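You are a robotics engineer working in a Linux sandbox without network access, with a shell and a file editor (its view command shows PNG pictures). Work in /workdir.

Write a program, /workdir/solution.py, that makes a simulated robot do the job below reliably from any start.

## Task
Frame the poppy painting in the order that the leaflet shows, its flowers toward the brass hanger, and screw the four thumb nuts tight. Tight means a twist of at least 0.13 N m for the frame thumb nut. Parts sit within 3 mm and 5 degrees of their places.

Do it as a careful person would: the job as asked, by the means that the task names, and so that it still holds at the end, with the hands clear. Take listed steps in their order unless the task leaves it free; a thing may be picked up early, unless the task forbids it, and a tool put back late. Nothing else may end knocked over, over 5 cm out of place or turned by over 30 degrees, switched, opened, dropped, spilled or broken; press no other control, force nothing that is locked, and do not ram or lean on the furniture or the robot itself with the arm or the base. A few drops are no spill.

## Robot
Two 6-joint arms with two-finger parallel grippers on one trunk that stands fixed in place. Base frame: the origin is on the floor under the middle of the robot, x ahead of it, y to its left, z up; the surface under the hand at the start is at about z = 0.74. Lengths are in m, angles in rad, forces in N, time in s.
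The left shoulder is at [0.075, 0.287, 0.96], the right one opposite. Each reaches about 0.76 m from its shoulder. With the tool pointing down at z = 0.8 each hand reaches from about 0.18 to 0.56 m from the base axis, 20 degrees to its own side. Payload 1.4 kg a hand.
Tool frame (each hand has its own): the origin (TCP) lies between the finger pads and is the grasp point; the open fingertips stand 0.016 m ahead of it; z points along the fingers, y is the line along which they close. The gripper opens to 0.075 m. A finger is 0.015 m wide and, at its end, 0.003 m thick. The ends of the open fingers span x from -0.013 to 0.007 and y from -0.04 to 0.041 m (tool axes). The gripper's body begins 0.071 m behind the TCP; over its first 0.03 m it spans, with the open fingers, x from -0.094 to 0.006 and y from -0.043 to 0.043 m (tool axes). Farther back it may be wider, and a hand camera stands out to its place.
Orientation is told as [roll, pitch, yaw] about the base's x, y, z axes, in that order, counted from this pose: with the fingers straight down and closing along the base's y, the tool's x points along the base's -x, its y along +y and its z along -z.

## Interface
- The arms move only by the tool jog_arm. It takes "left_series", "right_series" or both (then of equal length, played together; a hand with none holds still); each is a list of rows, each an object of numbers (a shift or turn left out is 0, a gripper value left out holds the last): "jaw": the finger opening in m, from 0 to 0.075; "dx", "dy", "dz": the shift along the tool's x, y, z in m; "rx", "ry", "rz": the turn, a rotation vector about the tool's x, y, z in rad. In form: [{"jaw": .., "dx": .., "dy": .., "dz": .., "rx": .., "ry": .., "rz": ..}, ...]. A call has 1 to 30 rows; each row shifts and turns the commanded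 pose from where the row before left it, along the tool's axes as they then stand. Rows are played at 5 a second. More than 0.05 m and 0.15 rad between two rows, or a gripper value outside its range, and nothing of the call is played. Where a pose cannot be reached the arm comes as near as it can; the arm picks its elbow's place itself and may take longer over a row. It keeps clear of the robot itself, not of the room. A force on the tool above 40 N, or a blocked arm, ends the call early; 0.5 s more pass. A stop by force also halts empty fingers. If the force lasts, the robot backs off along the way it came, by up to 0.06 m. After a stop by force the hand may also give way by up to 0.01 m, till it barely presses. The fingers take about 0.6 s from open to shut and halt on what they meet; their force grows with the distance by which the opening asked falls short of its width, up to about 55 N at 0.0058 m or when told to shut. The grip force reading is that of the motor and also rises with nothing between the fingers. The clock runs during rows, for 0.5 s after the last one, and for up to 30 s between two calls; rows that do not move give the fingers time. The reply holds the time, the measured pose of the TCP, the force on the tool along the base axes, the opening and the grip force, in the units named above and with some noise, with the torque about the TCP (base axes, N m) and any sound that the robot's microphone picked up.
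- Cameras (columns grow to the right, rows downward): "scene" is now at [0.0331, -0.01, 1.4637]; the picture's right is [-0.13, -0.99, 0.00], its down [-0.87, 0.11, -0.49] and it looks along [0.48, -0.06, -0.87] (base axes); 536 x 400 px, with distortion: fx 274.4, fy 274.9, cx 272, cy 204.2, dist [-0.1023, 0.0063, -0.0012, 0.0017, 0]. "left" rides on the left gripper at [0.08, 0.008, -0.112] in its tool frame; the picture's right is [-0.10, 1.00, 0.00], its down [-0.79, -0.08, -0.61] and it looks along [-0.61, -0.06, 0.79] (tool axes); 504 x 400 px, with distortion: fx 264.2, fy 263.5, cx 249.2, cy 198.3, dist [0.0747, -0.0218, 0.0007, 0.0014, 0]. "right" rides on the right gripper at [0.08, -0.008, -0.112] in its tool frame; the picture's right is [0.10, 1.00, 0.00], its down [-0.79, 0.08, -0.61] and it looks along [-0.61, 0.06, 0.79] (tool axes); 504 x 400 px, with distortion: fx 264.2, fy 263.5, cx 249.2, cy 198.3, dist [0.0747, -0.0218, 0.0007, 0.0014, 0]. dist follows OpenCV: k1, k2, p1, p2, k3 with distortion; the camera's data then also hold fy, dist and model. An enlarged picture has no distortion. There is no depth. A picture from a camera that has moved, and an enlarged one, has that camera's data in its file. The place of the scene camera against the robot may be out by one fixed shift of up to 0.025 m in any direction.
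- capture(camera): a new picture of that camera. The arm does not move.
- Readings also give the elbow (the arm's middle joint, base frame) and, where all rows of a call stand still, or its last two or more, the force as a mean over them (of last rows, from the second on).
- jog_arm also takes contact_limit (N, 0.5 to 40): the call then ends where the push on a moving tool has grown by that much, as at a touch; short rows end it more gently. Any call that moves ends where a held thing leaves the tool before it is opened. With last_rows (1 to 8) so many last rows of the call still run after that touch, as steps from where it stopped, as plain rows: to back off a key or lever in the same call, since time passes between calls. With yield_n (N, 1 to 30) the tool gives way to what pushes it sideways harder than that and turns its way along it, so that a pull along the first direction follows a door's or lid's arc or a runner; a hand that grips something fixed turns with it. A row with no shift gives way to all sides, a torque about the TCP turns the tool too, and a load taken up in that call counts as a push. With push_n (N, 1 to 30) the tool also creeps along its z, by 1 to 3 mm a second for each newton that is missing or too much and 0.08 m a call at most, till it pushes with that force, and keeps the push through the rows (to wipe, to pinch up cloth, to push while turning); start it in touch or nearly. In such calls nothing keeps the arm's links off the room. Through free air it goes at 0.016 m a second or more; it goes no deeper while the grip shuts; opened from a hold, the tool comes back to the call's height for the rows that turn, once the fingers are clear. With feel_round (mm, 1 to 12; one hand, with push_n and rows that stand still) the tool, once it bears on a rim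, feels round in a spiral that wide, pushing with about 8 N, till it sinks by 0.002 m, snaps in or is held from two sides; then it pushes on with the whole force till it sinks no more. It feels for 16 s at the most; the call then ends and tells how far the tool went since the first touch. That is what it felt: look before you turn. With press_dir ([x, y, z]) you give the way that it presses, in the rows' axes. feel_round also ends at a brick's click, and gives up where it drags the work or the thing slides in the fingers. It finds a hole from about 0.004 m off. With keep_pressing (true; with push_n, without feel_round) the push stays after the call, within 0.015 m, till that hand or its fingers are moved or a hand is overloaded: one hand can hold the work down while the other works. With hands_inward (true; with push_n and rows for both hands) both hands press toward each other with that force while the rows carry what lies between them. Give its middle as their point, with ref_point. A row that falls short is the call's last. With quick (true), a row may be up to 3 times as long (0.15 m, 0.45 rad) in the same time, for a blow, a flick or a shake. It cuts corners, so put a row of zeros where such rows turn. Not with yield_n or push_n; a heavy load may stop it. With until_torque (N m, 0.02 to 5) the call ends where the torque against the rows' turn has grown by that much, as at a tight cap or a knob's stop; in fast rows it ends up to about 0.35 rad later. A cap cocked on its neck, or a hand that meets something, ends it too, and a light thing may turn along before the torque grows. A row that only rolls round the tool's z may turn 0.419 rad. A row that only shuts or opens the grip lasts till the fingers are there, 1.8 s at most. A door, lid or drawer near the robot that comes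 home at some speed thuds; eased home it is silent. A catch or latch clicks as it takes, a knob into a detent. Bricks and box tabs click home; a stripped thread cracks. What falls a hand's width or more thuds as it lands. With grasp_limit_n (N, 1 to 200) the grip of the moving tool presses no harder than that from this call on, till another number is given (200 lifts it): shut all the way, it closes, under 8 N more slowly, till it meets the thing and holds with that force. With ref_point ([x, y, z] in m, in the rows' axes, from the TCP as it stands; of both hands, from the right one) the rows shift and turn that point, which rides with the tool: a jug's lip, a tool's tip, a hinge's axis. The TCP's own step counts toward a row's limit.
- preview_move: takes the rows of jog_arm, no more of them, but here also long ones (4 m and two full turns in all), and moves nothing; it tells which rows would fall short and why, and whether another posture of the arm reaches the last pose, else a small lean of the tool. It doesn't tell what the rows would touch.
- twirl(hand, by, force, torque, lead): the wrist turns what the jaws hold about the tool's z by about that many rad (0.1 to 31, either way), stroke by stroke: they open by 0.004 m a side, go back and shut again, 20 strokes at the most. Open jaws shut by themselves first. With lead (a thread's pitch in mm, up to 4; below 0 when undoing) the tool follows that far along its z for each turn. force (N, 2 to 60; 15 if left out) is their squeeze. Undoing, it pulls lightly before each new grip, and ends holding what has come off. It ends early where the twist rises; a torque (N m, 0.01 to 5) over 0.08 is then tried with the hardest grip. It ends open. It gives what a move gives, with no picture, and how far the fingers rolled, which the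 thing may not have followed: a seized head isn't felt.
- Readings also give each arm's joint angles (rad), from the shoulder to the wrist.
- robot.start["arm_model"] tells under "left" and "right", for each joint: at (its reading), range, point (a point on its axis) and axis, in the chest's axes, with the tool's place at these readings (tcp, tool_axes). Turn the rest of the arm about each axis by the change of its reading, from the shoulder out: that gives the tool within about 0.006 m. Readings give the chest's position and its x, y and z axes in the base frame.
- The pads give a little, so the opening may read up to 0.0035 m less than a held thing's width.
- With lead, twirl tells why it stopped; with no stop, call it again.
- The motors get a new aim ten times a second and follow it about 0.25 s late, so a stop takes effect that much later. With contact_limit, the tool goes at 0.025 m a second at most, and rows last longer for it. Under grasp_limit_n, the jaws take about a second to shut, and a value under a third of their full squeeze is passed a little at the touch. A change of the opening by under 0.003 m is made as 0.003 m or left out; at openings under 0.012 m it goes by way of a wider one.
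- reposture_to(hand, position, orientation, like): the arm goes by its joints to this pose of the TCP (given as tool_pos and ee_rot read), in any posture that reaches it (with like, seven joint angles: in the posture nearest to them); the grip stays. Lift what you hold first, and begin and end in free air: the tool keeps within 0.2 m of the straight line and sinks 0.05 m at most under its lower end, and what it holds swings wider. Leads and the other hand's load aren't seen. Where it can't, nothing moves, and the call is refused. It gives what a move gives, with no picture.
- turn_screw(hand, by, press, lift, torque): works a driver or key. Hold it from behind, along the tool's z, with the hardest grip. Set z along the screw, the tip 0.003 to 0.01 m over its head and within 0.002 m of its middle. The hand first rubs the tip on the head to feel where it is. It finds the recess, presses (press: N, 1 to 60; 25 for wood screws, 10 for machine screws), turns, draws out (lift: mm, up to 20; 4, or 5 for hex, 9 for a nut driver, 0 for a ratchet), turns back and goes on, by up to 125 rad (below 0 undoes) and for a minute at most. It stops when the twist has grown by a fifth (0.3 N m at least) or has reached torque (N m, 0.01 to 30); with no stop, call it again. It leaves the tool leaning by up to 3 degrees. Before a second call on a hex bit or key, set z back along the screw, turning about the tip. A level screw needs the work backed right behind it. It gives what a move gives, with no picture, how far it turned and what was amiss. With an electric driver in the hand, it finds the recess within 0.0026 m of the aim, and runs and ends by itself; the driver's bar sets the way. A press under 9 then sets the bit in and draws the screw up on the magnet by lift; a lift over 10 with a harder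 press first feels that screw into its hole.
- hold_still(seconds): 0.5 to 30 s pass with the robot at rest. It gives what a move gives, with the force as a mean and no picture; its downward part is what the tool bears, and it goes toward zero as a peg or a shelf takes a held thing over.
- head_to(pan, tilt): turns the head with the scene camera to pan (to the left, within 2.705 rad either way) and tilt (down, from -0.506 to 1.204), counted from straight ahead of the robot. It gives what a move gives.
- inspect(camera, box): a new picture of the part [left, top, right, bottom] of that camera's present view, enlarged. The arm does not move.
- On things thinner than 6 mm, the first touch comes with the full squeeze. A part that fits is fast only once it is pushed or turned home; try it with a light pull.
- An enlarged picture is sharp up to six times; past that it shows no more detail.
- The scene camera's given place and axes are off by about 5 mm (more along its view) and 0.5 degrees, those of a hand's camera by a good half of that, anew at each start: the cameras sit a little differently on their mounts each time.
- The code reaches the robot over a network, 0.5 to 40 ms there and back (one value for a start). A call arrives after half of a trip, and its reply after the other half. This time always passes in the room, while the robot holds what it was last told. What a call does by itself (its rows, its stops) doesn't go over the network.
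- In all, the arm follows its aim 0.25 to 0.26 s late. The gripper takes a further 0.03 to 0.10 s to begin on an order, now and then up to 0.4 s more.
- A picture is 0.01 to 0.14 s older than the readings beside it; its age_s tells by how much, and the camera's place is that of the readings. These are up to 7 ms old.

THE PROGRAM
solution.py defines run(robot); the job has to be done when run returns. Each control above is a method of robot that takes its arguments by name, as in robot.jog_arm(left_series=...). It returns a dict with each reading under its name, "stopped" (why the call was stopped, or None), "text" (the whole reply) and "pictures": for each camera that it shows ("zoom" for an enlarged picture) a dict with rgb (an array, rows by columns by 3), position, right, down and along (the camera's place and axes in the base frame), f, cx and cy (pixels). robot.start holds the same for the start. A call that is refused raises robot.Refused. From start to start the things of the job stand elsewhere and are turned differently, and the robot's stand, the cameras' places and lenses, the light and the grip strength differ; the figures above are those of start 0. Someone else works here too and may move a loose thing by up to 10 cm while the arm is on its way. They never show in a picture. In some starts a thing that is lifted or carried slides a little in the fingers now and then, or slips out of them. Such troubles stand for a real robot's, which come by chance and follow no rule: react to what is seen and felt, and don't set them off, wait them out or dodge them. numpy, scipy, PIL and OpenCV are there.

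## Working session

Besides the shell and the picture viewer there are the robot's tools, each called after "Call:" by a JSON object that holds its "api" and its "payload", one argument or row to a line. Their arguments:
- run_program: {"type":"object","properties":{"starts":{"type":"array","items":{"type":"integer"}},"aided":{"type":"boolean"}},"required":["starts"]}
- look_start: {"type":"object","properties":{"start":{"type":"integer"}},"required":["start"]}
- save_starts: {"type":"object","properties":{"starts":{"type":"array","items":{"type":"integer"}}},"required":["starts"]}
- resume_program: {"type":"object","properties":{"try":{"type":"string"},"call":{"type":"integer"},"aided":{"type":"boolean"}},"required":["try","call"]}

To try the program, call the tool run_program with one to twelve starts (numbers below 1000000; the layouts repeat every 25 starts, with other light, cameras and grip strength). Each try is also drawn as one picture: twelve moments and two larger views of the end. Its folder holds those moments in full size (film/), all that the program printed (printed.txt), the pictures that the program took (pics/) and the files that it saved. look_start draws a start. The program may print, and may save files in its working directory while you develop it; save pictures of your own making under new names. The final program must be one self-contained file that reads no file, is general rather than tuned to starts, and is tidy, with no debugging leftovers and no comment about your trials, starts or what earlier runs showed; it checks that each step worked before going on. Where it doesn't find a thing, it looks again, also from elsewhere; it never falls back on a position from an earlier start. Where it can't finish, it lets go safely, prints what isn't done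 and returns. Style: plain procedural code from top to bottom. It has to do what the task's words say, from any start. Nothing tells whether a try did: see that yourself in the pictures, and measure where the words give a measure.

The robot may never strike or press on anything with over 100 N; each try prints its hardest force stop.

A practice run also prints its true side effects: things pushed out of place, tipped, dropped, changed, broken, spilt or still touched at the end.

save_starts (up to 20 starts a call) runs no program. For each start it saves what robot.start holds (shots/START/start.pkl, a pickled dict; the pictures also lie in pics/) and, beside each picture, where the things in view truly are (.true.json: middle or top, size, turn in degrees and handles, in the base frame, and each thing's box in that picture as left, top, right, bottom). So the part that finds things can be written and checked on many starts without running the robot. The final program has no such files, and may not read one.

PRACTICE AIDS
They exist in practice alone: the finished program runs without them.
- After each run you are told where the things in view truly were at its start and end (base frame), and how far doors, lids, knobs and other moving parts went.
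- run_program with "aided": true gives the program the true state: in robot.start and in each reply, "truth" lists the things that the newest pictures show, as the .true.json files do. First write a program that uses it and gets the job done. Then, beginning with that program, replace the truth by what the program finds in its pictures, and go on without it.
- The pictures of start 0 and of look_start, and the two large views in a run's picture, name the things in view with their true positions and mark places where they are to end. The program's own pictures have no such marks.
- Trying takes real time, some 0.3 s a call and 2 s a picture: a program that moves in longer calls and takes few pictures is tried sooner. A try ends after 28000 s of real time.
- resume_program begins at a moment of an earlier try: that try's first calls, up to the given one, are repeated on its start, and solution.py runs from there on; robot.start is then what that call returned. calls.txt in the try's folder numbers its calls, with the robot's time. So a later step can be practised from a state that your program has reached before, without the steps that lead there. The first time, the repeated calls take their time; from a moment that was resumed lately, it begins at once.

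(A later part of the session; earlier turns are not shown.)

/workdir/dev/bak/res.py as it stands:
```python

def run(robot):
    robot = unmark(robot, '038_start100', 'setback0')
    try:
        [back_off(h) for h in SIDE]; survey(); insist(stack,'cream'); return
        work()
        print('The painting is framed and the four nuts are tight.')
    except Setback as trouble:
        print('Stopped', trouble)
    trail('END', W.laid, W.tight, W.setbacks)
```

```bash
cd /workdir/dev && cat find.py && cat kin.py
```

```text
# ---------------------------------------------------------------- finding the parts on the table

CELL, MAP_LEVEL = 0.002, TABLE + REST_H + 0.003
GRID = np.stack(np.meshgrid(np.arange(0.13, 0.9, CELL), np.arange(-0.66, 0.62, CELL), indexing='ij'), -1)


def from_above(views, z):
    """The table seen from above at a height: the log of each cell's colour over the bare table's."""
    X = np.dstack([GRID, np.full(GRID.shape[:2], z)])
    image, best = np.zeros(X.shape, np.float32), np.zeros(X.shape[:2])
    for view in views:
        uv, size = project(view, X), np.array(view['rgb'].shape[1::-1])
        merit = view['f'][0] * np.clip(np.minimum(uv, size - 1 - uv).min(-1), 0, 30)
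        colour = np.log(sample(cv2.GaussianBlur(view['rgb'], (0, 0), 0.6), uv) + 4)
        both = (merit > 0) & (best > 0) & (image[..., 1] > 4.2)
        if both.any():
            colour += np.median((image - colour)[both], 0)
        image, best = np.where((merit > best)[..., None], colour, image), np.maximum(best, merit)
    x, y = GRID[..., 0] - 0.5, GRID[..., 1]
    waves = np.stack([1 + 0 * x, x, y, x * x, x * y, y * y], -1)
    middle = (np.abs(x) < 0.25) & (np.abs(y) < 0.42)
    table = np.median(image[middle], 0)
    for limit in (0.25, 0.16, 0.12):
        change = image - table
        bare = (np.abs(change.mean(-1)) < limit) & (np.ptp(change, axis=-1) < limit) & (np.abs(y) < 0.55) & (x < 0.35)
        table = waves @ np.linalg.lstsq(waves[bare][::7], image[bare][::7], rcond=None)[0]
    return (image - table).astype(np.float32)


def evidence(image):
    """How much each cell looks like each material, from 0 to 1."""
    r, g, b = np.moveaxis(image, -1, 0)
    green = g - r - cv2.medianBlur(g - r, 5)
    return {'red': ramp(r - g, 0.55, 0.85), 'yellow': ramp(g - b, 0.45, 0.8), 'blue': ramp(b - r, 0.8, 1.2),
            'white': ramp(b, -0.05, 0.15) * ramp(b - r, 0.05, 0.14),
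            'walnut': ramp(-g, 0.45, 0.75) * ramp(r - g, 0.05, 0.2) * ramp(g - r, -0.8, -0.6),
            'green': ramp(green, 0.02, 0.1) * ramp(g - r, 0.02, 0.1)}


def cells_in(T, cells=GRID):
    """The sizes of the x and the y of cells, in a part's axes."""
    return np.moveaxis(np.abs((cells - T[:2, 3]) @ T[:2, :2]), -1, 0)


def pattern(kind, yaw):
    """Weights that sum a part's material where it should be, less where it should not."""
    half = int((0.03 if kind == 'nut' else 0.135) / CELL)
    x, y = cells_in(pose(R=rz(yaw)), (np.stack(np.mgrid[-half:half + 1, -half:half + 1], -1)) * CELL)
    large = kind in ('frame', 'back')
    depth = np.minimum((FRAME_X if large else SHEET_X) - x, (FRAME_Y if large else SHEET_Y) - y)
    width = {'frame': 0.028, 'back': WALL_W, 'pane': 0.003, 'painting': 0.02}.get(kind) or BORDER.get(kind, [1])[0]
    if kind == 'nut':
        depth = NUT_R - np.hypot(x, y)
    on = (depth > -0.001) & (depth < width)
    outside, inside = (depth < -0.004) & (depth > -0.012), (depth > width + 0.004) & (depth < width + 0.018)
    if kind == 'back':
        gaps = (x < GAP_X) | (y < GAP_Y)
        on, inside = on & ~gaps, (depth > 0) & ((x < GAP_X - 0.005) | (y < GAP_Y - 0.005)) & (depth < width)
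    if kind == 'painting':
        on, inside = depth > 0, inside & False
    return (on / on.sum() - 0.7 * outside / outside.sum() - 0.7 * inside / max(inside.sum(), 1)).astype(np.float32)


def covered(T, half_x, half_y):
    x, y = cells_in(T)
    return (x < half_x) & (y < half_y)


MATERIAL = {'frame': 'walnut', 'back': 'walnut', 'red': 'red', 'gilt': 'yellow', 'cream': 'white', 'painting': 'white',
            'pane': 'green', 'nut': 'yellow'}


def spot(kind, maps, z, allowed=True):
    """The pose at which a part's pattern fits best, and how well, from 0 to 1."""
    best = (0.0, pose())
    for yaw in [0.0] if kind == 'nut' else np.radians(np.arange(0, 180, 2 if kind == 'pane' else 4)):
        score = cv2.filter2D(maps[MATERIAL[kind]], -1, pattern(kind, yaw), borderType=cv2.BORDER_CONSTANT) * allowed
        k = np.unravel_index(score.argmax(), score.shape)
        if score[k] > best[0]:
            best = (score[k], flat(*GRID[k], z, yaw))
    return best


def upright(kind, T, maps, image):
    """The pose turned so that its y points to the hanger or the flowers, and how clearly that shows."""
    if kind == 'back':
        tabs = [maps['yellow'][covered(T @ pose([0, s * (FRAME_Y + 0.014), 0]), 0.014, 0.014)].mean() for s in (1, -1)]
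        lead = (tabs[0] - tabs[1]) / 0.15
        if kind in W.parts:
            lead += 0.6 * np.sign(W.parts[kind]['T'][:3, 0] @ T[:3, 0])
    else:
        inside = covered(T, SHEET_X - 0.008, SHEET_Y - 0.008)
        r, g, b = (image[inside] - np.median(image[inside], 0)).T
        y = (GRID[inside] - T[:2, 3]) @ T[:2, 1]
        lead = np.subtract(*[np.average(y, weights=w + 1e-6) for w in (ramp(r - g, 0.2, 0.5), ramp(g - (r + b) / 2, 0.03, 0.1) * (g > r))]) / 0.008
    return T @ flat(0, 0, 0, np.pi * (lead < 0)), abs(lead)


def footprint(name, margin):
    low, high = corners_of(name)[[0, -1]]
    return covered(W.parts[name]['T'] @ pose((low + high) / 2), *(high - low)[:2] / 2 + margin)


def find_room(maps, free):
    """What the arms keep clear of: the side wall, the leaflet and other people's things."""
    widest = max(apply(W.parts[n]['T'], corners_of(n))[:, 1].max() for n in W.parts)
    room = W.room[:2]
    if not room:
        paper = cv2.morphologyEx(((maps['white'] > 0.5) & free).astype(np.uint8), cv2.MORPH_CLOSE, np.ones((9, 9)))
        paper = cv2.morphologyEx(paper, cv2.MORPH_OPEN, np.ones((7, 45)))
        foot = np.where(paper * (GRID[..., 0] > 0.5) * (np.abs(GRID[..., 1]) < 0.42), GRID[..., 0], 0.9).min(0)
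        x, y = foot.min(), GRID[0, foot < foot.min() + 0.04, 1]
        room = [box(pose(), -0.3, 1, max(0.43, widest + 0.02), 1, 0.7, 1.5),
                box(pose([x - 0.003, 0, TABLE], ry(0.45)), 0, 0.1, y.min() - 0.01, y.max() + 0.01, 0, 0.3)]
    free &= (GRID[..., 0] < room[1]['T'][0, 3]) | (GRID[..., 1] < room[1]['blocks'][0, 1])
    bright = cv2.dilate(((maps['red'] + maps['blue'] > 0.5) & free).astype(np.uint8), np.ones((3, 3)))
    count, labels = cv2.connectedComponents(bright)
    for k in range(1, count):
        middle, size, angle = cv2.minAreaRect(GRID[labels == k].astype(np.float32))
        if min(size) > 0.018:
            a, b = np.array(size) / 2 + 0.02 * np.eye(2)[np.argmax(size)]
            room.append(box(flat(*middle, TABLE, np.radians(angle)), -a, a, -b, b, 0, 0.022))
    return room


def views_of(name, T, views):
    """The enlarged views that show most of a part at a pose."""
    X = apply(T, corners_of(name))
    shown = np.array([in_view(view, project(view, X), 4).mean() for view in views])
    return [views[k] for k in np.argsort(-shown)[:1 if shown.max() == 1 else 3] if shown[k] > 0] or views


def on_ray(points, z):
    """Where the scene camera's rays through points are at a height."""
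    eye = W.scene['T'][:3, 3]
    return eye + (points - eye) * (z - eye[2]) / (points[..., 2:] - eye[2])


def level_scene(views):
    """Correct the scene camera's height and tilt until the parts, by their apparent sizes, lie on the table."""
    middle, rows, heights = np.array([0.45, 0.0, TABLE]), list(np.diag([0.1, 0.25, 0.25])), [0.0] * 3
    for name in ['back'] + LAYERS:
        thing = W.parts[name]
        motion, share, _, _ = align(views_of(name, thing['T'], views), [thing], scenery([name]), thing['T'][:3, 3],
                                    [0.02, 0.02, 0.02, 1e-5, 1e-5, 0.04], (10, 6, 3, 2))
        place = (motion @ thing['T'])[:3, 3]
        rows.append(share * np.r_[1, place[:2] - middle[:2]])
        heights.append(share * (place[2] - thing['T'][2, 3]))
    up, slope_x, slope_y = np.linalg.lstsq(np.array(rows), heights, rcond=None)[0]
    trail('level', np.array(heights[3:]) * 1000, np.array([up, slope_x, slope_y]) * 1000)
    before, after = W.scene['T'], inv(about(middle, turn([slope_y, -slope_x, 0]), up * UP)) @ W.scene['T']
    for thing in scenery():
        uv = project(dict(W.scene, T=before), thing['T'][:3, 3])
        thing['T'] = pose(on_level(dict(W.scene, T=after), uv, thing['T'][2, 3]), thing['T'][:3, :3])
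    for view in views + [W.scene]:
        view['T'] = after
    W.scene_fix = W.scene_fix @ inv(before) @ after


def find_fallen(name, maps):
    """Place a layer that has left its rest. It may lie tilted, on whatever is there. Returns whether it shows."""
    last, material = W.parts[name]['T'], MATERIAL[name]
    middle, spots = np.r_[last[:2, 3], 0], []
    for tilt in lattice((0.17, 0.17), (0.17, 0.17), (0, 1)):
        plane = about(middle, turn(tilt), MAP_LEVEL * UP)
        cells = (on_ray(apply(plane, np.dstack([GRID, 0 * GRID[..., 0]])), MAP_LEVEL)[..., :2] - GRID[0, 0]) / CELL
        score, T = spot(name, {material: sample(maps[material], cells[..., ::-1])}, 0, norm(GRID - middle[:2], axis=-1) < 0.15)
        T = plane @ T @ flat(0, 0, 0, np.pi * (T[:3, 0] @ last[:3, 0] < 0))
        spots.append((score, pose(on_ray(T[:3, 3], TABLE + 0.028), T[:3, :3])))
    spots.sort(key=lambda found: -found[0])
    view = enlarge('scene', apply(spots[0][1], corners_of(name)), 0.2)
    fits = [fit_part(name, last, [view], [0.002, 0.002, 0.001, 0.02, 0.02, 0.02], (6, 4, 3, 2))]
    for _, T in spots[:5]:
        fits.append(fit_part(name, T, [view], [0.02, 0.02, 0.02, 0.1, 0.1, 0.06], (16, 11, 7, 4, 3, 2)))
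    trail('FALLEN', name, [round(float(s[0]), 2) for s in spots], [round(float(f.share), 2) for f in fits])
    best = max(fits, key=lambda fit: support(fit) * (1.1 if fit is fits[0] else 1))
    for z in (TABLE, TABLE + REST_H):
        if abs(best.T[2, 3] - z) < 0.0045 and best.T[2, 2] > 0.999:
            best = fit_part(name, flat(*on_ray(best.T[:3, 3], z), yaw_of(best.T)), [view], [0.002, 0.002, 0, 0, 0, 0.02], (5, 3, 2))
    trail('fallen at', best.T[:3, 3] * 1000, np.degrees(yaw_of(best.T)), np.degrees(np.arccos(min(best.T[2, 2], 1))))
    true_pose(name)
    return accept(name, best, [view])


def find_parts(views):
    """Place the back and the layers that are still to be laid. Returns the names of those that did not show."""
    image, spots, missing = from_above([W.scene] + views, MAP_LEVEL), {}, []
    maps, free = evidence(image), GRID[..., 0] < 0.78
    names = [n for n in ('frame', 'back', 'red', 'gilt', 'cream', 'painting', 'pane') if n == 'back' or n not in W.touched]
    for name in names:
        score, T = spot('frame' if 'frame' in W.laid else name, maps, TABLE + REST_H * (name in THICK), free)
        if 'frame' in W.laid:
            T[:2, 3] = on_ray(np.r_[T[:2, 3], MAP_LEVEL], TABLE + FRAME_TOP - 0.004)[:2]
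        if name in ('back', 'painting'):
            T, lead = upright(name, T, maps, image)
            score *= lead > 0.5
        trail('spot', name, T[:2, 3] * 1000, np.degrees(yaw_of(T)), score=score)
        if score > (0.2 if name == 'pane' else 0.45):
            spots[name] = T
            W.parts.setdefault(name, part(name, T))
            free &= ~covered(T, *corners_of(name)[0, :2] * -1 + 0.03)
    if not set(names) <= set(W.parts):
        return [name for name in names if name not in spots]
    if 'pane rest' not in W.parts:
        level_scene(views)
        level_scene(views)
    for name in names:
        fits = [fit_part(name, T, views_of(name, T, views), [0.004, 0.004, 0, 0, 0, 0.03], (8, 5, 3, 2))
                for T in [W.parts[name]['T']] + ([spots[name]] if name in spots else [])]
        best = max(fits, key=lambda fit: fit.share)
        if not accept(name, best, views_of(name, best.T, views)):
            missing.append(name)
        if name in THICK:
            W.parts[name + ' rest'] = part('rest', shifted(W.parts[name]['T'], -REST_H * UP))
    for name in [name + ' rest' for name in THICK if name in W.laid]:
        T, shown = W.parts[name]['T'], views_of(name, W.parts[name]['T'], views)
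        T = seek(name, shown[0], T, [(0.02, 0.002)] * 2 + [(0, 1)] * 3 + [(0.25, 0.04)], 2)
        accept(name, fit_part(name, T, shown, [0.002, 0.002, 0, 0, 0, 0.03], (4, 3, 2)), shown)
    return missing + [n for n in LAYERS if n in W.touched and n not in W.laid + held() and not find_fallen(n, maps)]


def stud(k, height=FRAME_TOP):
    return apply(W.parts['back']['T'], SQUARE[k] * [STUD_X, STUD_Y, 0] + height * UP)


def loose_nuts():
    return [name for name in W.parts if W.parts[name]['kind'] == 'nut' and name not in held()]


def note_nuts():
    """The nuts that are on their threads count as a part of the back."""
    W.parts['back']['rods'] = np.vstack([shape_of('back')[1]] + [
        [*(SQUARE[k, :2] * [STUD_X, STUD_Y]), NUT_R, FRAME_TOP + COLLAR_H, FRAME_TOP + NUT_H, PAINT['brass']] for k in W.turned])


def nut_at(foot, reach):
    """The pose of the nut that the scene camera shows near a point: upright, upside down or on its rim. Or None."""
    poses = [pose(foot), pose(foot + NUT_H * UP, ry(np.pi))]
    poses += [pose(foot + NUT_R * UP, rz(k * np.pi / 18) @ ry(np.pi / 2)) @ pose(-NUT_MIDDLE) for k in range(36)]
    view = enlarge('scene', foot)
    T, score = match_nut(view, poses, reach)
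    height = next(P[2, 3] for P in poses if np.allclose(P[:3, :3], T[:3, :3]))
    trail('nut at', foot * 1000, (on_ray(T[:3, 3], height) - foot) * 1000, T[:3, 2], np.array([match_nut(view, P, reach)[1] for P in (poses[:1], poses[1:2], poses[2:])]), score=score, views=[view], things=([part('nut', T)], []))
    return pose(on_ray(T[:3, 3], height), T[:3, :3]) if score > 0.5 else None


def find_nuts(views):
    """Place the loose nuts, and what else stands about. Returns the names of the nuts that did not show."""
    for name in loose_nuts():
        del W.parts[name]
    for k in [k for k in W.turned if k not in W.tight and nut_at(stud(k, FRAME_TOP + 0.003), 0.005) is None]:
        del W.turned[k]
        note_nuts()
    middle, B, eye = 0.009, W.parts['back']['T'], W.scene['T'][:3, 3]
    maps = evidence(from_above([W.scene] + views, TABLE + middle))
    free = ~np.any([footprint(n, 0.008) for n in W.parts if W.parts[n]['kind'] != 'rest'], 0)
    W.room = find_room(maps, free)
    ground, names = scenery(held()), [f'nut {k}' for k in range(4) if f'nut {k}' not in held()][len(W.turned):]
    if 'frame' in W.laid:
        free |= footprint('back', 0.008)
        ground.append(box(B, -SHEET_X, SHEET_X, -SHEET_Y, SHEET_Y, 0, SEAT['pane'] + THICK['pane']))
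        brass = [stud(k) for k in W.turned] + [place_of(n) for n in held()] + [apply(B, [0, FRAME_Y + 0.012, -middle])]
        for foot in brass:
            free &= norm(GRID - on_ray(foot + middle * UP, TABLE + middle)[:2], axis=-1) > 0.018
    for _ in range(12):
        score, T = spot('nut', maps, TABLE + middle, free)
        trail('spot nut', T[:2, 3] * 1000, score=score)
        if not names or score < 0.1:
            break
        ray = T[:3, 3] - eye
        T = nut_at(eye - middle * UP + ray * trace(ground, eye - middle * UP, ray[None])[0], 0.009)
        free &= norm(GRID - (eye + ray)[:2], axis=-1) > 0.01
        if T is not None:
            free &= norm(GRID - on_ray(apply(T, NUT_MIDDLE), TABLE + middle)[:2], axis=-1) > 0.016
            W.parts[names.pop()] = part('nut', T)
    return names


def survey():
    """Find everything in the scene camera's pictures. If something does not show, look from elsewhere."""
    for aside, pan, tilt in ((0, -0.1, 1.04), (0.12, -0.3, 1.15), (-0.35, 0.1, 0.95), (0, -0.1, 1.04)):
        for hand in SIDE:
            park(hand, aside)
        W.robot.head_to(pan=pan, tilt=tilt)
        W.scene = view_of(W.robot.capture(camera='scene')['pictures']['scene'])
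        W.scene['T'] = W.scene['T'] @ W.scene_fix
        views = [enlarge('scene', [x, y, TABLE + 0.01] + SQUARE * [0.18, 0.19, 0])
                 for x in (0.34, 0.66) for y in (0.29, -0.08, -0.45)]
        missing = find_parts(views)
        unknown = [name for name in missing if name not in W.parts]
        missing += [] if unknown else find_nuts(views)
        trail('SURVEY', missing, views=[W.scene], things=(scenery(), []))
        if not missing:
            break
    if unknown:
        raise Setback('cannot find the ' + ', the '.join(unknown))

# ---------------------------------------------------------------- the arms

SIDE = {'left': 1.0, 'right': -1.0}
LIMITS = np.array([[-2.583, 3.019], [-1.535, 2.059], [0.035, 3.054], [-1.535, 1.535], [0.035, 3.106], [-2.059, 2.059]])
UPPER, FORE, FORE_BEND = 0.264, np.hypot(0.06, 0.245), np.arctan2(0.06, 0.245)
WRIST_TO_TCP = np.array([0.044, 0.0, 0.1663])


def shoulder(hand):
    return np.array([0.06, 0.3 * SIDE[hand], 0.96])


def spin(axis, a):
    """Turns about one of the axes, for an angle or an array of angles."""
    i, j = (axis + 1) % 3, (axis + 2) % 3
    R = np.zeros(np.shape(a) + (3, 3))
    R[..., axis, axis] = 1
    R[..., i, i] = R[..., j, j] = np.cos(a)
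    R[..., j, i] = np.sin(a)
    R[..., i, j] = -R[..., j, i]
    return R


def chain(hand, q):
    """The tool's pose, and a point and the axis of each joint, for one or many sets of joint angles."""
    m, q = -SIDE[hand], np.moveaxis(q, -1, 0)
    R = spin(2, m * q[0])
    p = shoulder(hand) + 0.02 * R[..., 0]
    points, axes = [p - 0.02 * R[..., 0]], [m * R[..., 2]]
    for angle, link in zip(q[1:4], ([0, 0, UPPER], [-0.06, 0, 0.245], [0, 0, 0.074])):
        points.append(p)
        axes.append(R[..., 1])
        R = R @ spin(1, angle)
        p = p + R @ link
    axes.append(m * R[..., 0])
    R = R @ spin(0, m * (q[4] - np.pi / 2)) @ spin(2, m * q[5])
    return pose(p + R @ WRIST_TO_TCP, R), np.array(points + [p, p]), np.array(axes + [m * R[..., 2]])


def forward(hand, q):
    return chain(hand, q)[0]


def jacobian(hand, q):
    T, points, axes = chain(hand, q)
    return np.vstack([np.cross(axes, T[:3, 3] - points).T, axes.T])


def inverse(hand, T):
    """Joint angles for one or many tool poses, and how far they stay from the limits (below 0: out of reach)."""
    m = -SIDE[hand]
    x, y, z = np.moveaxis(T[..., :3, 3] - T[..., :3, :3] @ WRIST_TO_TCP - shoulder(hand), -1, 0)
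    swing = np.arctan2(y, x)
    L = spin(2, -swing) @ T[..., :3, :3]
    side = np.arccos(np.clip(m * L[..., 1, 2], -1, 1))
    pitch = np.arctan2(L[..., 0, 2], L[..., 2, 2]) % (2 * np.pi)
    rest = spin(0, m * (np.pi / 2 - side)) @ spin(1, -pitch) @ L
    u, w = np.hypot(x, y) - 0.02 - 0.074 * np.sin(pitch), z - 0.074 * np.cos(pitch)
    d = np.hypot(u, w)
    elbow = np.arccos(np.clip((d * d - UPPER ** 2 - FORE ** 2) / (2 * UPPER * FORE), -1, 1))
    lean = np.arctan2(u, w) - np.arctan2(FORE * np.sin(elbow), UPPER + FORE * np.cos(elbow))
    q = np.stack([m * swing, lean, elbow + FORE_BEND, pitch - lean - elbow - FORE_BEND, side,
                  m * np.arctan2(rest[..., 1, 0], rest[..., 0, 0])], -1)
    return q, np.minimum(np.minimum(q - LIMITS[:, 0], LIMITS[:, 1] - q).min(-1), 10 * (UPPER + FORE - d))


def tool_axes(heading, lean, roll=0.0):
    """Fingers that lean from straight down toward a heading; with no roll they close on a level line."""
    return spin(2, heading) @ spin(1, -lean) @ DOWN @ spin(2, roll)


def read_pose(reply, hand):
    return pose(reply[hand + '_tool_pos'], Rotation.from_euler('xyz', reply[hand + '_ee_rot']).as_matrix() @ DOWN)
```

```bash
cd /workdir/dev && cat trail.py && cat res.sh && cat res.py && cat t55.py && ls /workdir /workdir/tries 2>/dev/null | head -80
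```

```text
import pickle, time
_T=dict(n=0,t0=time.time(),log=open('trail.txt','w'))
np.set_printoptions(precision=2,suppress=True,linewidth=220)
def _draw(view,things,others):
    im=np.clip(view['rgb'],0,255).astype(np.uint8)[:,:,::-1].copy()
    if view['blind'] is not None:
        cs,_=cv2.findContours((view['blind']>0).astype(np.uint8),cv2.RETR_LIST,cv2.CHAIN_APPROX_NONE); cv2.drawContours(im,cs,-1,(255,128,0),1)
    if things:
        X,n,step=outline(view,things,others)
        if len(X):
            f,st,us=find_edges(view,X,n,step,3)
            for uv,a,b,c in zip(project(view,X),f,st,us):
                if c: cv2.circle(im,tuple(np.round(uv*16).astype(int).tolist()),14,(0,255,0) if b>0.2 and abs(a)<0.9*max(1,view['f'][0]/900) else (0,0,255),-1,cv2.LINE_AA,4)
    return im
def trail(tag,*a,views=None,things=None,**k):
    s=f"[{_T.get('calls',0)} {_T.get('clock',0):.0f}s {time.time()-_T['t0']:.0f}r] {tag} "+' '.join(str(x) for x in a)+' '+' '.join(f'{n}={round(float(v),4) if isinstance(v,(float,np.floating)) else v}' for n,v in k.items())
    if views is not None:
        _T['n']+=1; s+=f" pic={_T['n']}"
        ims=[_draw(v,*(things or ([],[]))) for v in views]; H=max(i.shape[0] for i in ims)
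        if not _T.get('lean'): pickle.dump((tag,a,[dict(v,rgb=cv2.imencode('.jpg',np.clip(v['rgb'],0,255).astype(np.uint8),[cv2.IMWRITE_JPEG_QUALITY,98,cv2.IMWRITE_JPEG_SAMPLING_FACTOR,cv2.IMWRITE_JPEG_SAMPLING_FACTOR_444])[1],blind=None if v['blind'] is None else np.packbits(v['blind']>0)) for v in views],things,{h:(tool(h),m.jaw) for h,m in W.arms.items()}),open(f"v{_T['n']:03d}.pkl",'wb'))
        cv2.imwrite(f"v{_T['n']:03d}.jpg",np.hstack([cv2.copyMakeBorder(i,0,H-i.shape[0],0,0,0) for i in ims]))
    _T['log'].write(s+'\n'); _T['log'].flush()
class Spy:
    def __init__(s,r): s._r=r; s.start=r.start; s.Refused=r.Refused
    def __getattr__(s,n):
        f=getattr(s._r,n)
        def call(**k):
            r=f(**k); _T['calls']=_T.get('calls',0)+1; _T['clock']=r.get('clock',_T.get('clock',0)); _T['last']=r if 'right_moment' in r else _T.get('last')
            if n in('capture','inspect'):
                for c,p in r.get('pictures',{}).items(): p['src']=(_T['calls'],k.get('camera'),n)
            if r.get('truth') is not None: _T['truth']=r['truth']
            if 'sound' in r['text'] or 'heard' in r['text']: trail('SOUND',[l for l in r['text'].split('\n') if 'sound' in l or 'heard' in l])
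            return r
        return call
_view_of=view_of
def view_of(p): return dict(_view_of(p),src=p.get('src'))
_KIND={'frame back':'back','poppy painting':'painting','red window mount':'red','cream window mount':'cream','gilt slip':'gilt','acrylic pane':'pane','walnut frame':'frame','frame thumb nut':'nut'}
def _truth():
    if W.robot.start.get('truth') is None: return [],None
    tr=W.robot.inspect(camera='scene',box=[0,0,536,400]).get('truth') or []
    b=[t for t in tr if t['name']=='frame back']
    return tr,(flat(*b[0]['centre'][:2],0.74,np.radians(b[0]['yaw']))@pose([0,-0.012,0]) if b else None)
def true_pose(name):
    tr,B=_truth()
    for t in tr:
        if _KIND.get(t['name'])==name:
            trail('TRUE',name,t['centre'],'yaw',t['yaw'],'tilt',t['tilt'],t['foot_top_z'],'in back',None if B is None else (apply(inv(B),t['centre'])*1000).round(1),'back',None if B is None else ((B[:2,3]*1000).round(),np.degrees(yaw_of(B)).round().item()))
def true_nut(near,k):
    tr,B=_truth(); nuts=[t for t in tr if t['name']=='frame thumb nut']
    if nuts and B is not None:
        S=apply(B,SQUARE[k]*[STUD_X,STUD_Y,0]); t=min(nuts,key=lambda t:norm(np.array(t['centre'][:2])-S[:2]))
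        trail('TRUE nut',t['centre'],'yaw',t['yaw'],'tilt',t['tilt'],t['foot_top_z'],'back',(B[:2,3]*1000).round(),np.degrees(yaw_of(B)).round())

def mark(tag):
    d={k:v for k,v in vars(W).items() if k!='robot'}
    pickle.dump((d,_T.get('calls',0)),open(f"mark_{tag}.pkl",'wb')); trail('MARK',tag,'call',_T.get('calls',0))
def unmark(robot,run,tag):
    import glob
    d,_T['calls']=pickle.load(open(sorted(glob.glob(f'/workdir/runs/{run}*'))[0]+f'/mark_{tag}.pkl','rb')); vars(W).update(d); W.robot=Spy(robot)
    if run<'035':
        for t in list(W.parts.values())+W.room:
            for b in list(t['blocks'])+t['filling']: b[6:]=np.where(b[6:]==10,11,b[6:])
            for b in t['rods']: b[5]=11 if b[5]==10 else b[5]
        for a in W.arms.values(): a.adrift=False
        if 'pane' in W.laid:
            dull = {PAINT['red']: 'glazed red', PAINT['cream']: 'glazed cream', PAINT['table']: 'glazed cream'}
            back=W.parts['back']; back['filling'] = [np.r_[b[:6], [PAINT[dull.get(paint, 'unsure')] for paint in b[6:]]] for b in back['filling']]
    if run<'036': W.room=W.room[1:]
    if run<'039':
        W.touched=set(n for n in W.laid if n in LAYERS)|set(held()); W.laid=[n for n in W.laid if n in LAYERS]
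        if tag.startswith('setback') and len(W.laid)<6: W.touched.add(LAYERS[len(W.laid)])
    return W.robot
#!/bin/bash
# res.sh RUN TAG [extra python line]
cat > res.py <<P

def run(robot):
    robot = unmark(robot, '$1', '$2')
    try:
        ${3:-pass}
        work()
        print('The painting is framed and the four nuts are tight.')
    except Setback as trouble:
        print('Stopped', trouble)
    trail('END', W.laid, W.tight, W.setbacks)
P
./mk.sh geo kin vis ctl plan act find shove lay nut trail main res; grep "MARK $2 " ../runs/$1/trail.txt

def run(robot):
    robot = unmark(robot, '045_start121', 'setback0')
    try:
        survey()
        work()
        print('The painting is framed and the four nuts are tight.')
    except Setback as trouble:
        print('Stopped', trouble)
    trail('END', W.laid, W.tight, W.setbacks)
from dbg import *
import pickle,os,re
g=load('geo','kin','vis','ctl','plan','act','find','shove','lay','nut')
g['trail']=lambda *a,**k:None
globals().update(g)
rows=[]
for d in sorted(glob.glob('/workdir/runs/04[058]*')):
    L=open(d+'/trail.txt').read().split('\n')
    ms=sorted(glob.glob(d+'/mark_nut*_on.pkl'))
    if not ms: continue
    vars(W).update(pickle.load(open(ms[-1],'rb'))[0]); W.arms['right'].fix=np.eye(4)
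    for i,l in enumerate(L):
        m=re.search(r'SCREW (\d) ([\d.]+) ([-\d.]+) ([-\d.]+)',l)
        if not m: continue
        p=np.array([float(x) for x in re.search(r'right \[([^\]]*)\]',L[i+1])[1].split()])/1000
        lean,first,last=map(float,m.groups()[1:])
        st=[x for x in L[i:i+8] if 'straddle' in x]; sh=[x for x in L[i:i+13] if 'shifts' in x]
        if not sh: continue
        st=np.array([float(x) for x in re.search(r'straddle \[([^\]]*)\]',st[0])[1].split()])
        sh=np.linalg.norm(np.array([float(x) for x in re.search(r'shifts \[([^\]]*)\]',sh[0])[1].split()]).reshape(4,3),axis=1)
        qs=np.array([joints_for('right',nut_grips(np.r_[p[:2],0.78],h,lean))[0] for h in np.linspace(last,first,4)])
        rows.append((np.degrees(qs[1,3]),d[-8:],p[:2].round(3),np.degrees(qs[1]).round(),'j4',np.degrees(qs[:,3]).round(),'miss %.1f'%np.linalg.norm(st[:3]),sh.round(1)))
rows.sort(key=lambda r:-r[0])
for r in rows[:22]: print(*r[1:])
print()
rows.sort(key=lambda r:-r[3][0])
for r in rows[:16]: print(*r[1:])
/workdir:
__pycache__
dev
pics
runs
shots
solution.py
start0
```

```bash
cd /workdir/runs && awk '/MARK nut2_held/{f=1} f' 048_start133/trail.txt | cut -c1-230 | grep -v "TRUE nut\|^.*down " | head -70
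```

```text
[620 1022s 1592r] MARK nut2_held call 620 
[620 1022s 1592r] travel right [457.55 -24.91 830.39] lift=0.0 room=0.002 margin=0.4066
[622 1027s 1598r] locate right share=0.8611 count=67 off=[-3.58 -1.47  2.05  8.82 -1.28  6.19] pic=333
[622 1027s 1598r] locate right share=0.875 count=69 off=[-3.06 -0.06  1.64  1.29 -0.67 -0.44] pic=334
[622 1027s 1598r] refit back [ 0.01  0.01 -0.   -0.    0.   -0.84] share=0.875 count=68 pic=335
[622 1027s 1598r] locate right share=0.875 count=68 off=[-0.12 -0.23  0.28  1.34  0.67  0.17] pic=336
[623 1027s 1599r] nut seen [ 4.58  4.22 -5.  ] clarity=0.9389 score=0.9024 pic=337
[623 1027s 1600r] nut in hand [0.58 0.51 0.  ] 
[628 1033s 1608r] touch 1.1854985504091629 6.344097435610818 
[631 1037s 1613r] pin [ 1.4 -0.5  0. ] score=0.89 pic=338
[633 1040s 1617r] pin [-0.5  0.   0. ] score=0.8812 pic=339
[635 1043s 1621r] pin [0.4 0.  0. ] score=0.8748 pic=340
[637 1046s 1624r] pin [0.3 0.  0. ] score=0.8753 pic=341
[639 1049s 1628r] pin [-0.2 -0.2  0. ] score=0.8777 pic=342
[639 1049s 1628r] over stud [ 0.33  1.24 -0.1   0.55 -0.82  1.23] 
[640 1052s 1632r] ON STUD 0.0004 -6.144395774706317 [ 0.7   0.59 -6.85] 
[643 1054s 1635r] MARK nut2_on call 643 
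[643 1054s 1635r] SCREW 0 0.26 2.486582562811358 -1.1786088663767345 
[643 1054s 1635r] travel right [457.2    7.46 865.58] lift=0.0 room=0.002 margin=0.2183
[645 1056s 1637r] nut seen [ 7.27  1.3  -3.15] clarity=0.9667 score=0.9181 pic=343
[647 1059s 1639r] nut seen [-1.3  -2.13  0.63] clarity=0.8972 score=1.0595 pic=344
[649 1060s 1641r] nut seen [-0.71 -0.25  0.36] clarity=0.9222 score=1.0429 pic=345
[650 1061s 1641r] straddle [-1.9   1.31  0.62  4.15  3.82  0.49] 
[652 1062s 1643r] nut seen [-8.88  3.12  4.62] clarity=0.9278 score=0.8532 pic=346
[654 1065s 1645r] nut seen [-1.3   1.21  0.48] clarity=0.9361 score=0.9933 pic=347
[656 1066s 1647r] nut seen [-9.88  6.29 -9.64] clarity=0.675 score=0.0549 pic=348
[656 1066s 1647r] shifts [-8.88  3.12  4.62  0.    0.    0.   -1.3   1.21  0.48  0.    0.    0.  ] 
[657 1070s 1653r] jaw 0.0201 0.022 6.2 
[658 1074s 1662r] stopped right why=stopped in row 13 (right hand): the held thing left the tool; the commanded pose is now the measured one
[662 1077s 1666r] nut seen [-7.7   4.7  -4.46] clarity=0.75 score=0.0596 pic=349
[663 1081s 1675r] stopped right why=stopped in row 4 (right hand): the held thing left the tool; the commanded pose is now the measured one
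[663 1081s 1675r] jaw 0.0 0.022 5.2 
[663 1081s 1675r] SETBACK the fingers did not close on the part 
[663 1081s 1675r] MARK setback0 call 663 
[665 1084s 1677r] stopped right why=['right hand out of reach, approached as far as the arm can: row 5 (row 5: joint 4 at its end (1 is at the shoulder); short by 0.005 m and 0.0 rad)']
[666 1084s 1678r] stopped right why=['right hand out of reach, approached as far as the arm can: row 2 (row 2: joint 4 at its end (1 is at the shoulder); short by 0.011 m and 0.0 rad)']
[667 1085s 1679r] travel right [ 190. -470. 1000.] lift=0.0 room=0.002 margin=0.2774
[677 1095s 1691r] spot back [514.12 -84.53] 84.0 score=0.6558
[677 1095s 1692r] refit back [-0.61  0.59 -0.    0.    0.    1.14] share=0.7972 count=288 pic=350
[677 1095s 1692r] refit painting rest [ 0.01  0.04 -0.   -0.    0.   -1.65] share=0.6714 count=142 pic=351
[677 1095s 1692r] refit red rest [ 0.01 -0.07 -0.   -0.    0.    0.38] share=0.5124 count=103 pic=352
[677 1095s 1693r] refit cream rest [ 0.05 -0.   -0.    0.    0.    0.91] share=0.5364 count=59 pic=353
[677 1095s 1693r] refit gilt rest [-0.09  0.01 -0.   -0.    0.   -0.91] share=0.3613 count=43 pic=354
[677 1095s 1693r] refit pane rest [ 0.14  0.   -0.   -0.   -0.    0.48] share=0.551 count=54 pic=355
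[678 1095s 1695r] nut at [460.63   8.17 778.  ] [ 1.43 -0.56  0.  ] [0. 0. 1.] [0.91 0.78 0.52] score=0.9129 pic=356
[678 1095s 1696r] spot nut [ 706. -308.] score=0.8155
[679 1095s 1697r] nut at [ 706. -308.  740.] [ 0.66 -1.15  0.  ] [0. 0. 1.] [0.92 0.74 0.67] score=0.9199 pic=357
[679 1095s 1697r] spot nut [440. -78.] score=0.1752
[679 1095s 1697r] SURVEY []  pic=358
[679 1095s 1698r] SCREW 0 0.26 2.4882788348940705 -1.1769125942940217 
[679 1095s 1698r] travel right [456.49   7.99 865.11] lift=0.0 room=0.002 margin=0.2221
[681 1107s 1702r] nut seen [ 7.95  0.75 -3.57] clarity=0.975 score=0.8981 pic=359
[683 1109s 1704r] nut seen [-1.75 -1.59  0.87] clarity=0.9028 score=1.0536 pic=360
[685 1110s 1706r] nut seen [ 0.23 -0.19  1.38] clarity=0.9222 score=1.0471 pic=361
[686 1111s 1706r] straddle [-0.52 -1.36 -0.5  -9.07 -0.01 -2.46] 
[688 1113s 1708r] nut seen [-9.98  3.38  4.09] clarity=0.9417 score=0.823 pic=362
[690 1115s 1710r] nut seen [-1.97  1.64 -0.21] clarity=0.9333 score=0.9846 pic=363
[692 1117s 1712r] nut seen [-5.04  2.08 -3.06] clarity=0.7194 score=0.0425 pic=364
[692 1117s 1712r] shifts [-9.98  3.38  4.09  0.    0.    0.   -1.97  1.64 -0.21 -5.04  2.08 -3.06] 
[693 1121s 1719r] jaw 0.0156 0.022 6.9 
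[693 1121s 1719r] SETBACK the fingers did not close on the part 
[693 1121s 1719r] MARK setback1 call 693 
[695 1124s 1726r] stopped right why=['right hand out of reach, approached as far as the arm can: row 6 (row 6: joint 4 at its end (1 is at the shoulder); short by 0.005 m and 0.0 rad)']
[696 1125s 1727r] stopped right why=['right hand out of reach, approached as far as the arm can: row 2 (row 2: joint 4 at its end (1 is at the shoulder); short by 0.012 m and 0.0 rad)']
[697 1125s 1728r] travel right [ 190. -470. 1000.] lift=0.0 room=0.002 margin=0.2774
[707 1135s 1737r] spot back [514.12 -84.53] 84.0 score=0.6573
[707 1135s 1738r] refit back [-0.09  0.02  0.   -0.   -0.    1.11] share=0.7917 count=286 pic=365
[707 1135s 1738r] refit painting rest [-0.05 -0.   -0.   -0.    0.    0.48] share=0.6938 count=146 pic=366
[707 1135s 1738r] refit red rest [ 0.07  0.08 -0.    0.    0.    0.19] share=0.5274 count=106 pic=367
[707 1135s 1739r] refit cream rest [ 0.02 -0.01 -0.    0.    0.   -0.68] share=0.5364 count=59 pic=368
```

```bash
cd /workdir/runs && awk '/MARK nut2_held/{f=1} f' 048_start136/trail.txt | cut -c1-230 | grep -v "TRUE nut\|^.*down \|spot\|refit\|nut at" | head -90
```

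```text
[840 1336s 2048r] MARK nut2_held call 840 
[840 1336s 2048r] travel right [481.6  -36.23 827.01] lift=0.015 room=0.002 margin=0.4794
[842 1338s 2052r] locate right share=0.8312 count=66 off=[ 3.66  0.12 -0.86  5.96 -4.58 -1.92] pic=435
[842 1338s 2052r] locate right share=0.8312 count=66 off=[ 3.39  0.03 -0.35  3.15 -1.48 -3.32] pic=436
[842 1338s 2052r] locate right share=0.8182 count=65 off=[ 0.23  0.26 -0.41 -0.16 -1.51  0.12] pic=438
[843 1338s 2053r] nut seen [ 0.69  0.97 -0.87] clarity=0.9111 score=1.0206 pic=439
[843 1338s 2053r] nut in hand [-0.08  0.33  0.  ] 
[848 1344s 2066r] touch -3.750209177904796 1.9939857879526235 
[851 1348s 2072r] pin [-1.8  1.9  0. ] score=0.5328 pic=440
[853 1351s 2075r] pin [0.3 3.2 0. ] score=0.8767 pic=441
[855 1354s 2078r] pin [-0.4  0.4  0. ] score=0.8722 pic=442
[857 1357s 2081r] pin [ 0.3 -0.2  0. ] score=0.8664 pic=443
[857 1357s 2081r] over stud [ 0.15 -0.19  0.06 -3.23  1.66  1.32] 
[858 1360s 2084r] ON STUD 0.0004 -5.509387527269164 [ 0.59  0.48 -5.24] 
[861 1362s 2087r] MARK nut2_on call 861 
[861 1362s 2087r] SCREW 0 0.26 2.525731076716688 -1.2267268150711206 
[861 1362s 2087r] travel right [487.59  -0.99 865.58] lift=0.0 room=0.002 margin=0.2423
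[863 1364s 2088r] nut seen [ 0.16  1.74 -3.38] clarity=0.9944 score=1.0219 pic=444
[865 1367s 2090r] nut seen [-1.8  -0.33 -0.07] clarity=0.9611 score=1.0399 pic=445
[867 1368s 2091r] nut seen [-0.55 -0.33  0.18] clarity=0.9528 score=1.0426 pic=446
[868 1369s 2094r] straddle [  5.08   4.45   7.19  17.57 -14.64   1.98] 
[870 1371s 2097r] nut seen [-7.04 29.61 23.21] clarity=0.6889 score=0.8792 pic=447
[872 1373s 2105r] nut seen [  9.25   9.64 -11.27] clarity=0.0 score=0.0 pic=448
[874 1375s 2110r] nut seen [-25.89  21.43 -35.21] clarity=0.0 score=0.0 pic=449
[874 1375s 2110r] shifts [0. 0. 0. 0. 0. 0. 0. 0. 0. 0. 0. 0.] 
[875 1379s 2113r] jaw 0.0 0.022 29.2 
[875 1379s 2113r] SETBACK the fingers did not close on the part 
[875 1379s 2113r] MARK setback1 call 875 
[878 1383s 2118r] travel right [ 190. -470. 1000.] lift=0.0 room=0.002 margin=0.2822
[890 1393s 2131r] SURVEY []  pic=458
[890 1393s 2132r] SCREW 0 0.26 1.9063319437958872 -0.6243954715958906 
[890 1393s 2132r] travel right [506.36   5.48 865.58] lift=0.0 room=0.002 margin=0.0812
[892 1405s 2136r] nut seen [ 8.2  -0.93 -1.32] clarity=0.9917 score=0.9187 pic=459
[894 1408s 2138r] nut seen [-1.76  2.3  -0.55] clarity=0.9778 score=1.037 pic=460
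[896 1409s 2140r] nut seen [-1.18  0.61 -0.29] clarity=0.9556 score=1.0148 pic=461
[897 1410s 2143r] straddle [  6.67   5.38   8.73  15.24 -23.96   1.21] 
[899 1411s 2146r] nut seen [-17.56  14.88  15.97] clarity=0.6306 score=0.8954 pic=462
[901 1413s 2152r] nut seen [-1.64 -0.95  2.09] clarity=0.9306 score=1.0077 pic=463
[903 1414s 2155r] nut seen [1.17 1.72 2.06] clarity=0.9306 score=0.9641 pic=464
[903 1414s 2155r] shifts [ 0.    0.    0.    0.    0.    0.   -1.64 -0.95  2.09  1.17  1.72  2.06] 
[904 1417s 2166r] jaw 0.0213 0.022 6.7 
[909 1423s 2181r] nut seen [-3.61  0.05  0.68] clarity=0.925 score=0.951 pic=465
[910 1426s 2192r] jaw 0.0201 0.022 5.9 
[915 1432s 2210r] nut seen [-2.18 -1.68  0.46] clarity=0.9222 score=0.9823 pic=466
[916 1435s 2221r] jaw 0.0209 0.022 8.2 
[921 1441s 2238r] nut seen [-3.18 -0.73 -0.58] clarity=0.9222 score=0.9665 pic=467
[922 1444s 2247r] jaw 0.0209 0.022 8.4 
[927 1450s 2263r] nut seen [-3.08  0.25 -0.99] clarity=0.9278 score=0.9372 pic=468
[928 1453s 2275r] jaw 0.0209 0.022 6.4 
[933 1459s 2294r] nut seen [-4.07 -0.11 -0.04] clarity=0.925 score=0.9668 pic=469
[934 1462s 2305r] jaw 0.0209 0.022 9.4 
[939 1468s 2326r] nut seen [-2.2   0.64  0.39] clarity=0.9194 score=0.9475 pic=470
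[940 1471s 2334r] jaw 0.0201 0.022 7.0 
[945 1477s 2348r] nut seen [-1.62 -0.46  0.52] clarity=0.9194 score=0.9577 pic=471
[946 1480s 2359r] jaw 0.0201 0.022 10.5 
[951 1486s 2378r] nut seen [-2.43 -0.34 -0.02] clarity=0.9222 score=0.9372 pic=472
[952 1489s 2388r] jaw 0.0205 0.022 9.0 
[957 1495s 2404r] nut seen [-2.32  0.85 -1.57] clarity=0.9222 score=0.9277 pic=473
[958 1498s 2413r] jaw 0.0201 0.022 6.8 
[963 1504s 2429r] nut seen [-1.47  0.62 -0.28] clarity=0.9278 score=0.9627 pic=474
[964 1507s 2439r] jaw 0.0201 0.022 7.1 
[969 1513s 2458r] nut seen [-0.95  1.06 -0.31] clarity=0.7306 score=0.5347 pic=475
[970 1517s 2467r] jaw 0.0 0.022 44.8 
[970 1517s 2467r] SETBACK the fingers did not close on the part 
[970 1517s 2467r] MARK setback2 call 970 
[973 1521s 2476r] travel right [ 190. -470. 1000.] lift=0.0 room=0.002 margin=0.2822
[984 1529s 2488r] SURVEY []  pic=484
[984 1529s 2488r] SCREW 0 0.26 2.535462775074148 -1.2169951167136608 
[984 1529s 2488r] travel right [487.01   4.82 862.03] lift=0.0 room=0.002 margin=0.2252
[986 1542s 2492r] nut seen [ 2.27 -1.3  -3.05] clarity=0.9972 score=0.9853 pic=485
[988 1544s 2494r] nut seen [-3.5   3.01 -0.13] clarity=0.975 score=1.0279 pic=486
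[990 1545s 2497r] nut seen [-0.3   0.23 -0.  ] clarity=0.9694 score=1.046 pic=487
[991 1546s 2501r] straddle [  5.78   5.57   5.26  15.81 -24.     0.12] 
[993 1548s 2507r] nut seen [-7.09  8.91  3.23] clarity=0.6194 score=0.914 pic=488
[995 1550s 2517r] nut seen [ 27.79  52.85 -48.82] clarity=0.0 score=0.0 pic=489
[997 1552s 2522r] nut seen [ 0.25 -2.93 -6.3 ] clarity=0.0 score=0.0123 pic=490
[997 1552s 2522r] shifts [0. 0. 0. 0. 0. 0. 0. 0. 0. 0. 0. 0.] 
[998 1556s 2525r] jaw 0.0 0.022 13.5 
[998 1556s 2525r] SETBACK the fingers did not close on the part 
[998 1556s 2525r] MARK setback3 call 998 
[1001 1560s 2527r] travel right [ 190. -470. 1000.] lift=0.0 room=0.002 margin=0.2822
[1013 1570s 2540r] SURVEY []  pic=499
[1013 1570s 2540r] SCREW 0 0.38 1.8264788491865143 -0.6169821036055468 
[1013 1570s 2540r] travel right [509.93  13.73 862.08] lift=0.0 room=0.002 margin=0.2769
[1015 1582s 2544r] nut seen [ 0.18  0.11 -2.63] clarity=0.9944 score=1.0058 pic=500
[1017 1585s 2546r] nut seen [-2.47  2.94 -0.44] clarity=0.9861 score=1.0259 pic=501
[1019 1586s 2549r] nut seen [ 0.2  -0.03 -0.35] clarity=0.9722 score=0.9867 pic=502
[1020 1587s 2552r] straddle [  6.96   5.06   5.19  17.17 -24.28  -0.77] 
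[1022 1588s 2557r] nut seen [-1.36 -6.45  0.03] clarity=0.425 score=0.855 pic=503
[1024 1590s 2564r] nut seen [ 10.65  30.38 -26.56] clarity=0.0 score=0.2419 pic=504
```

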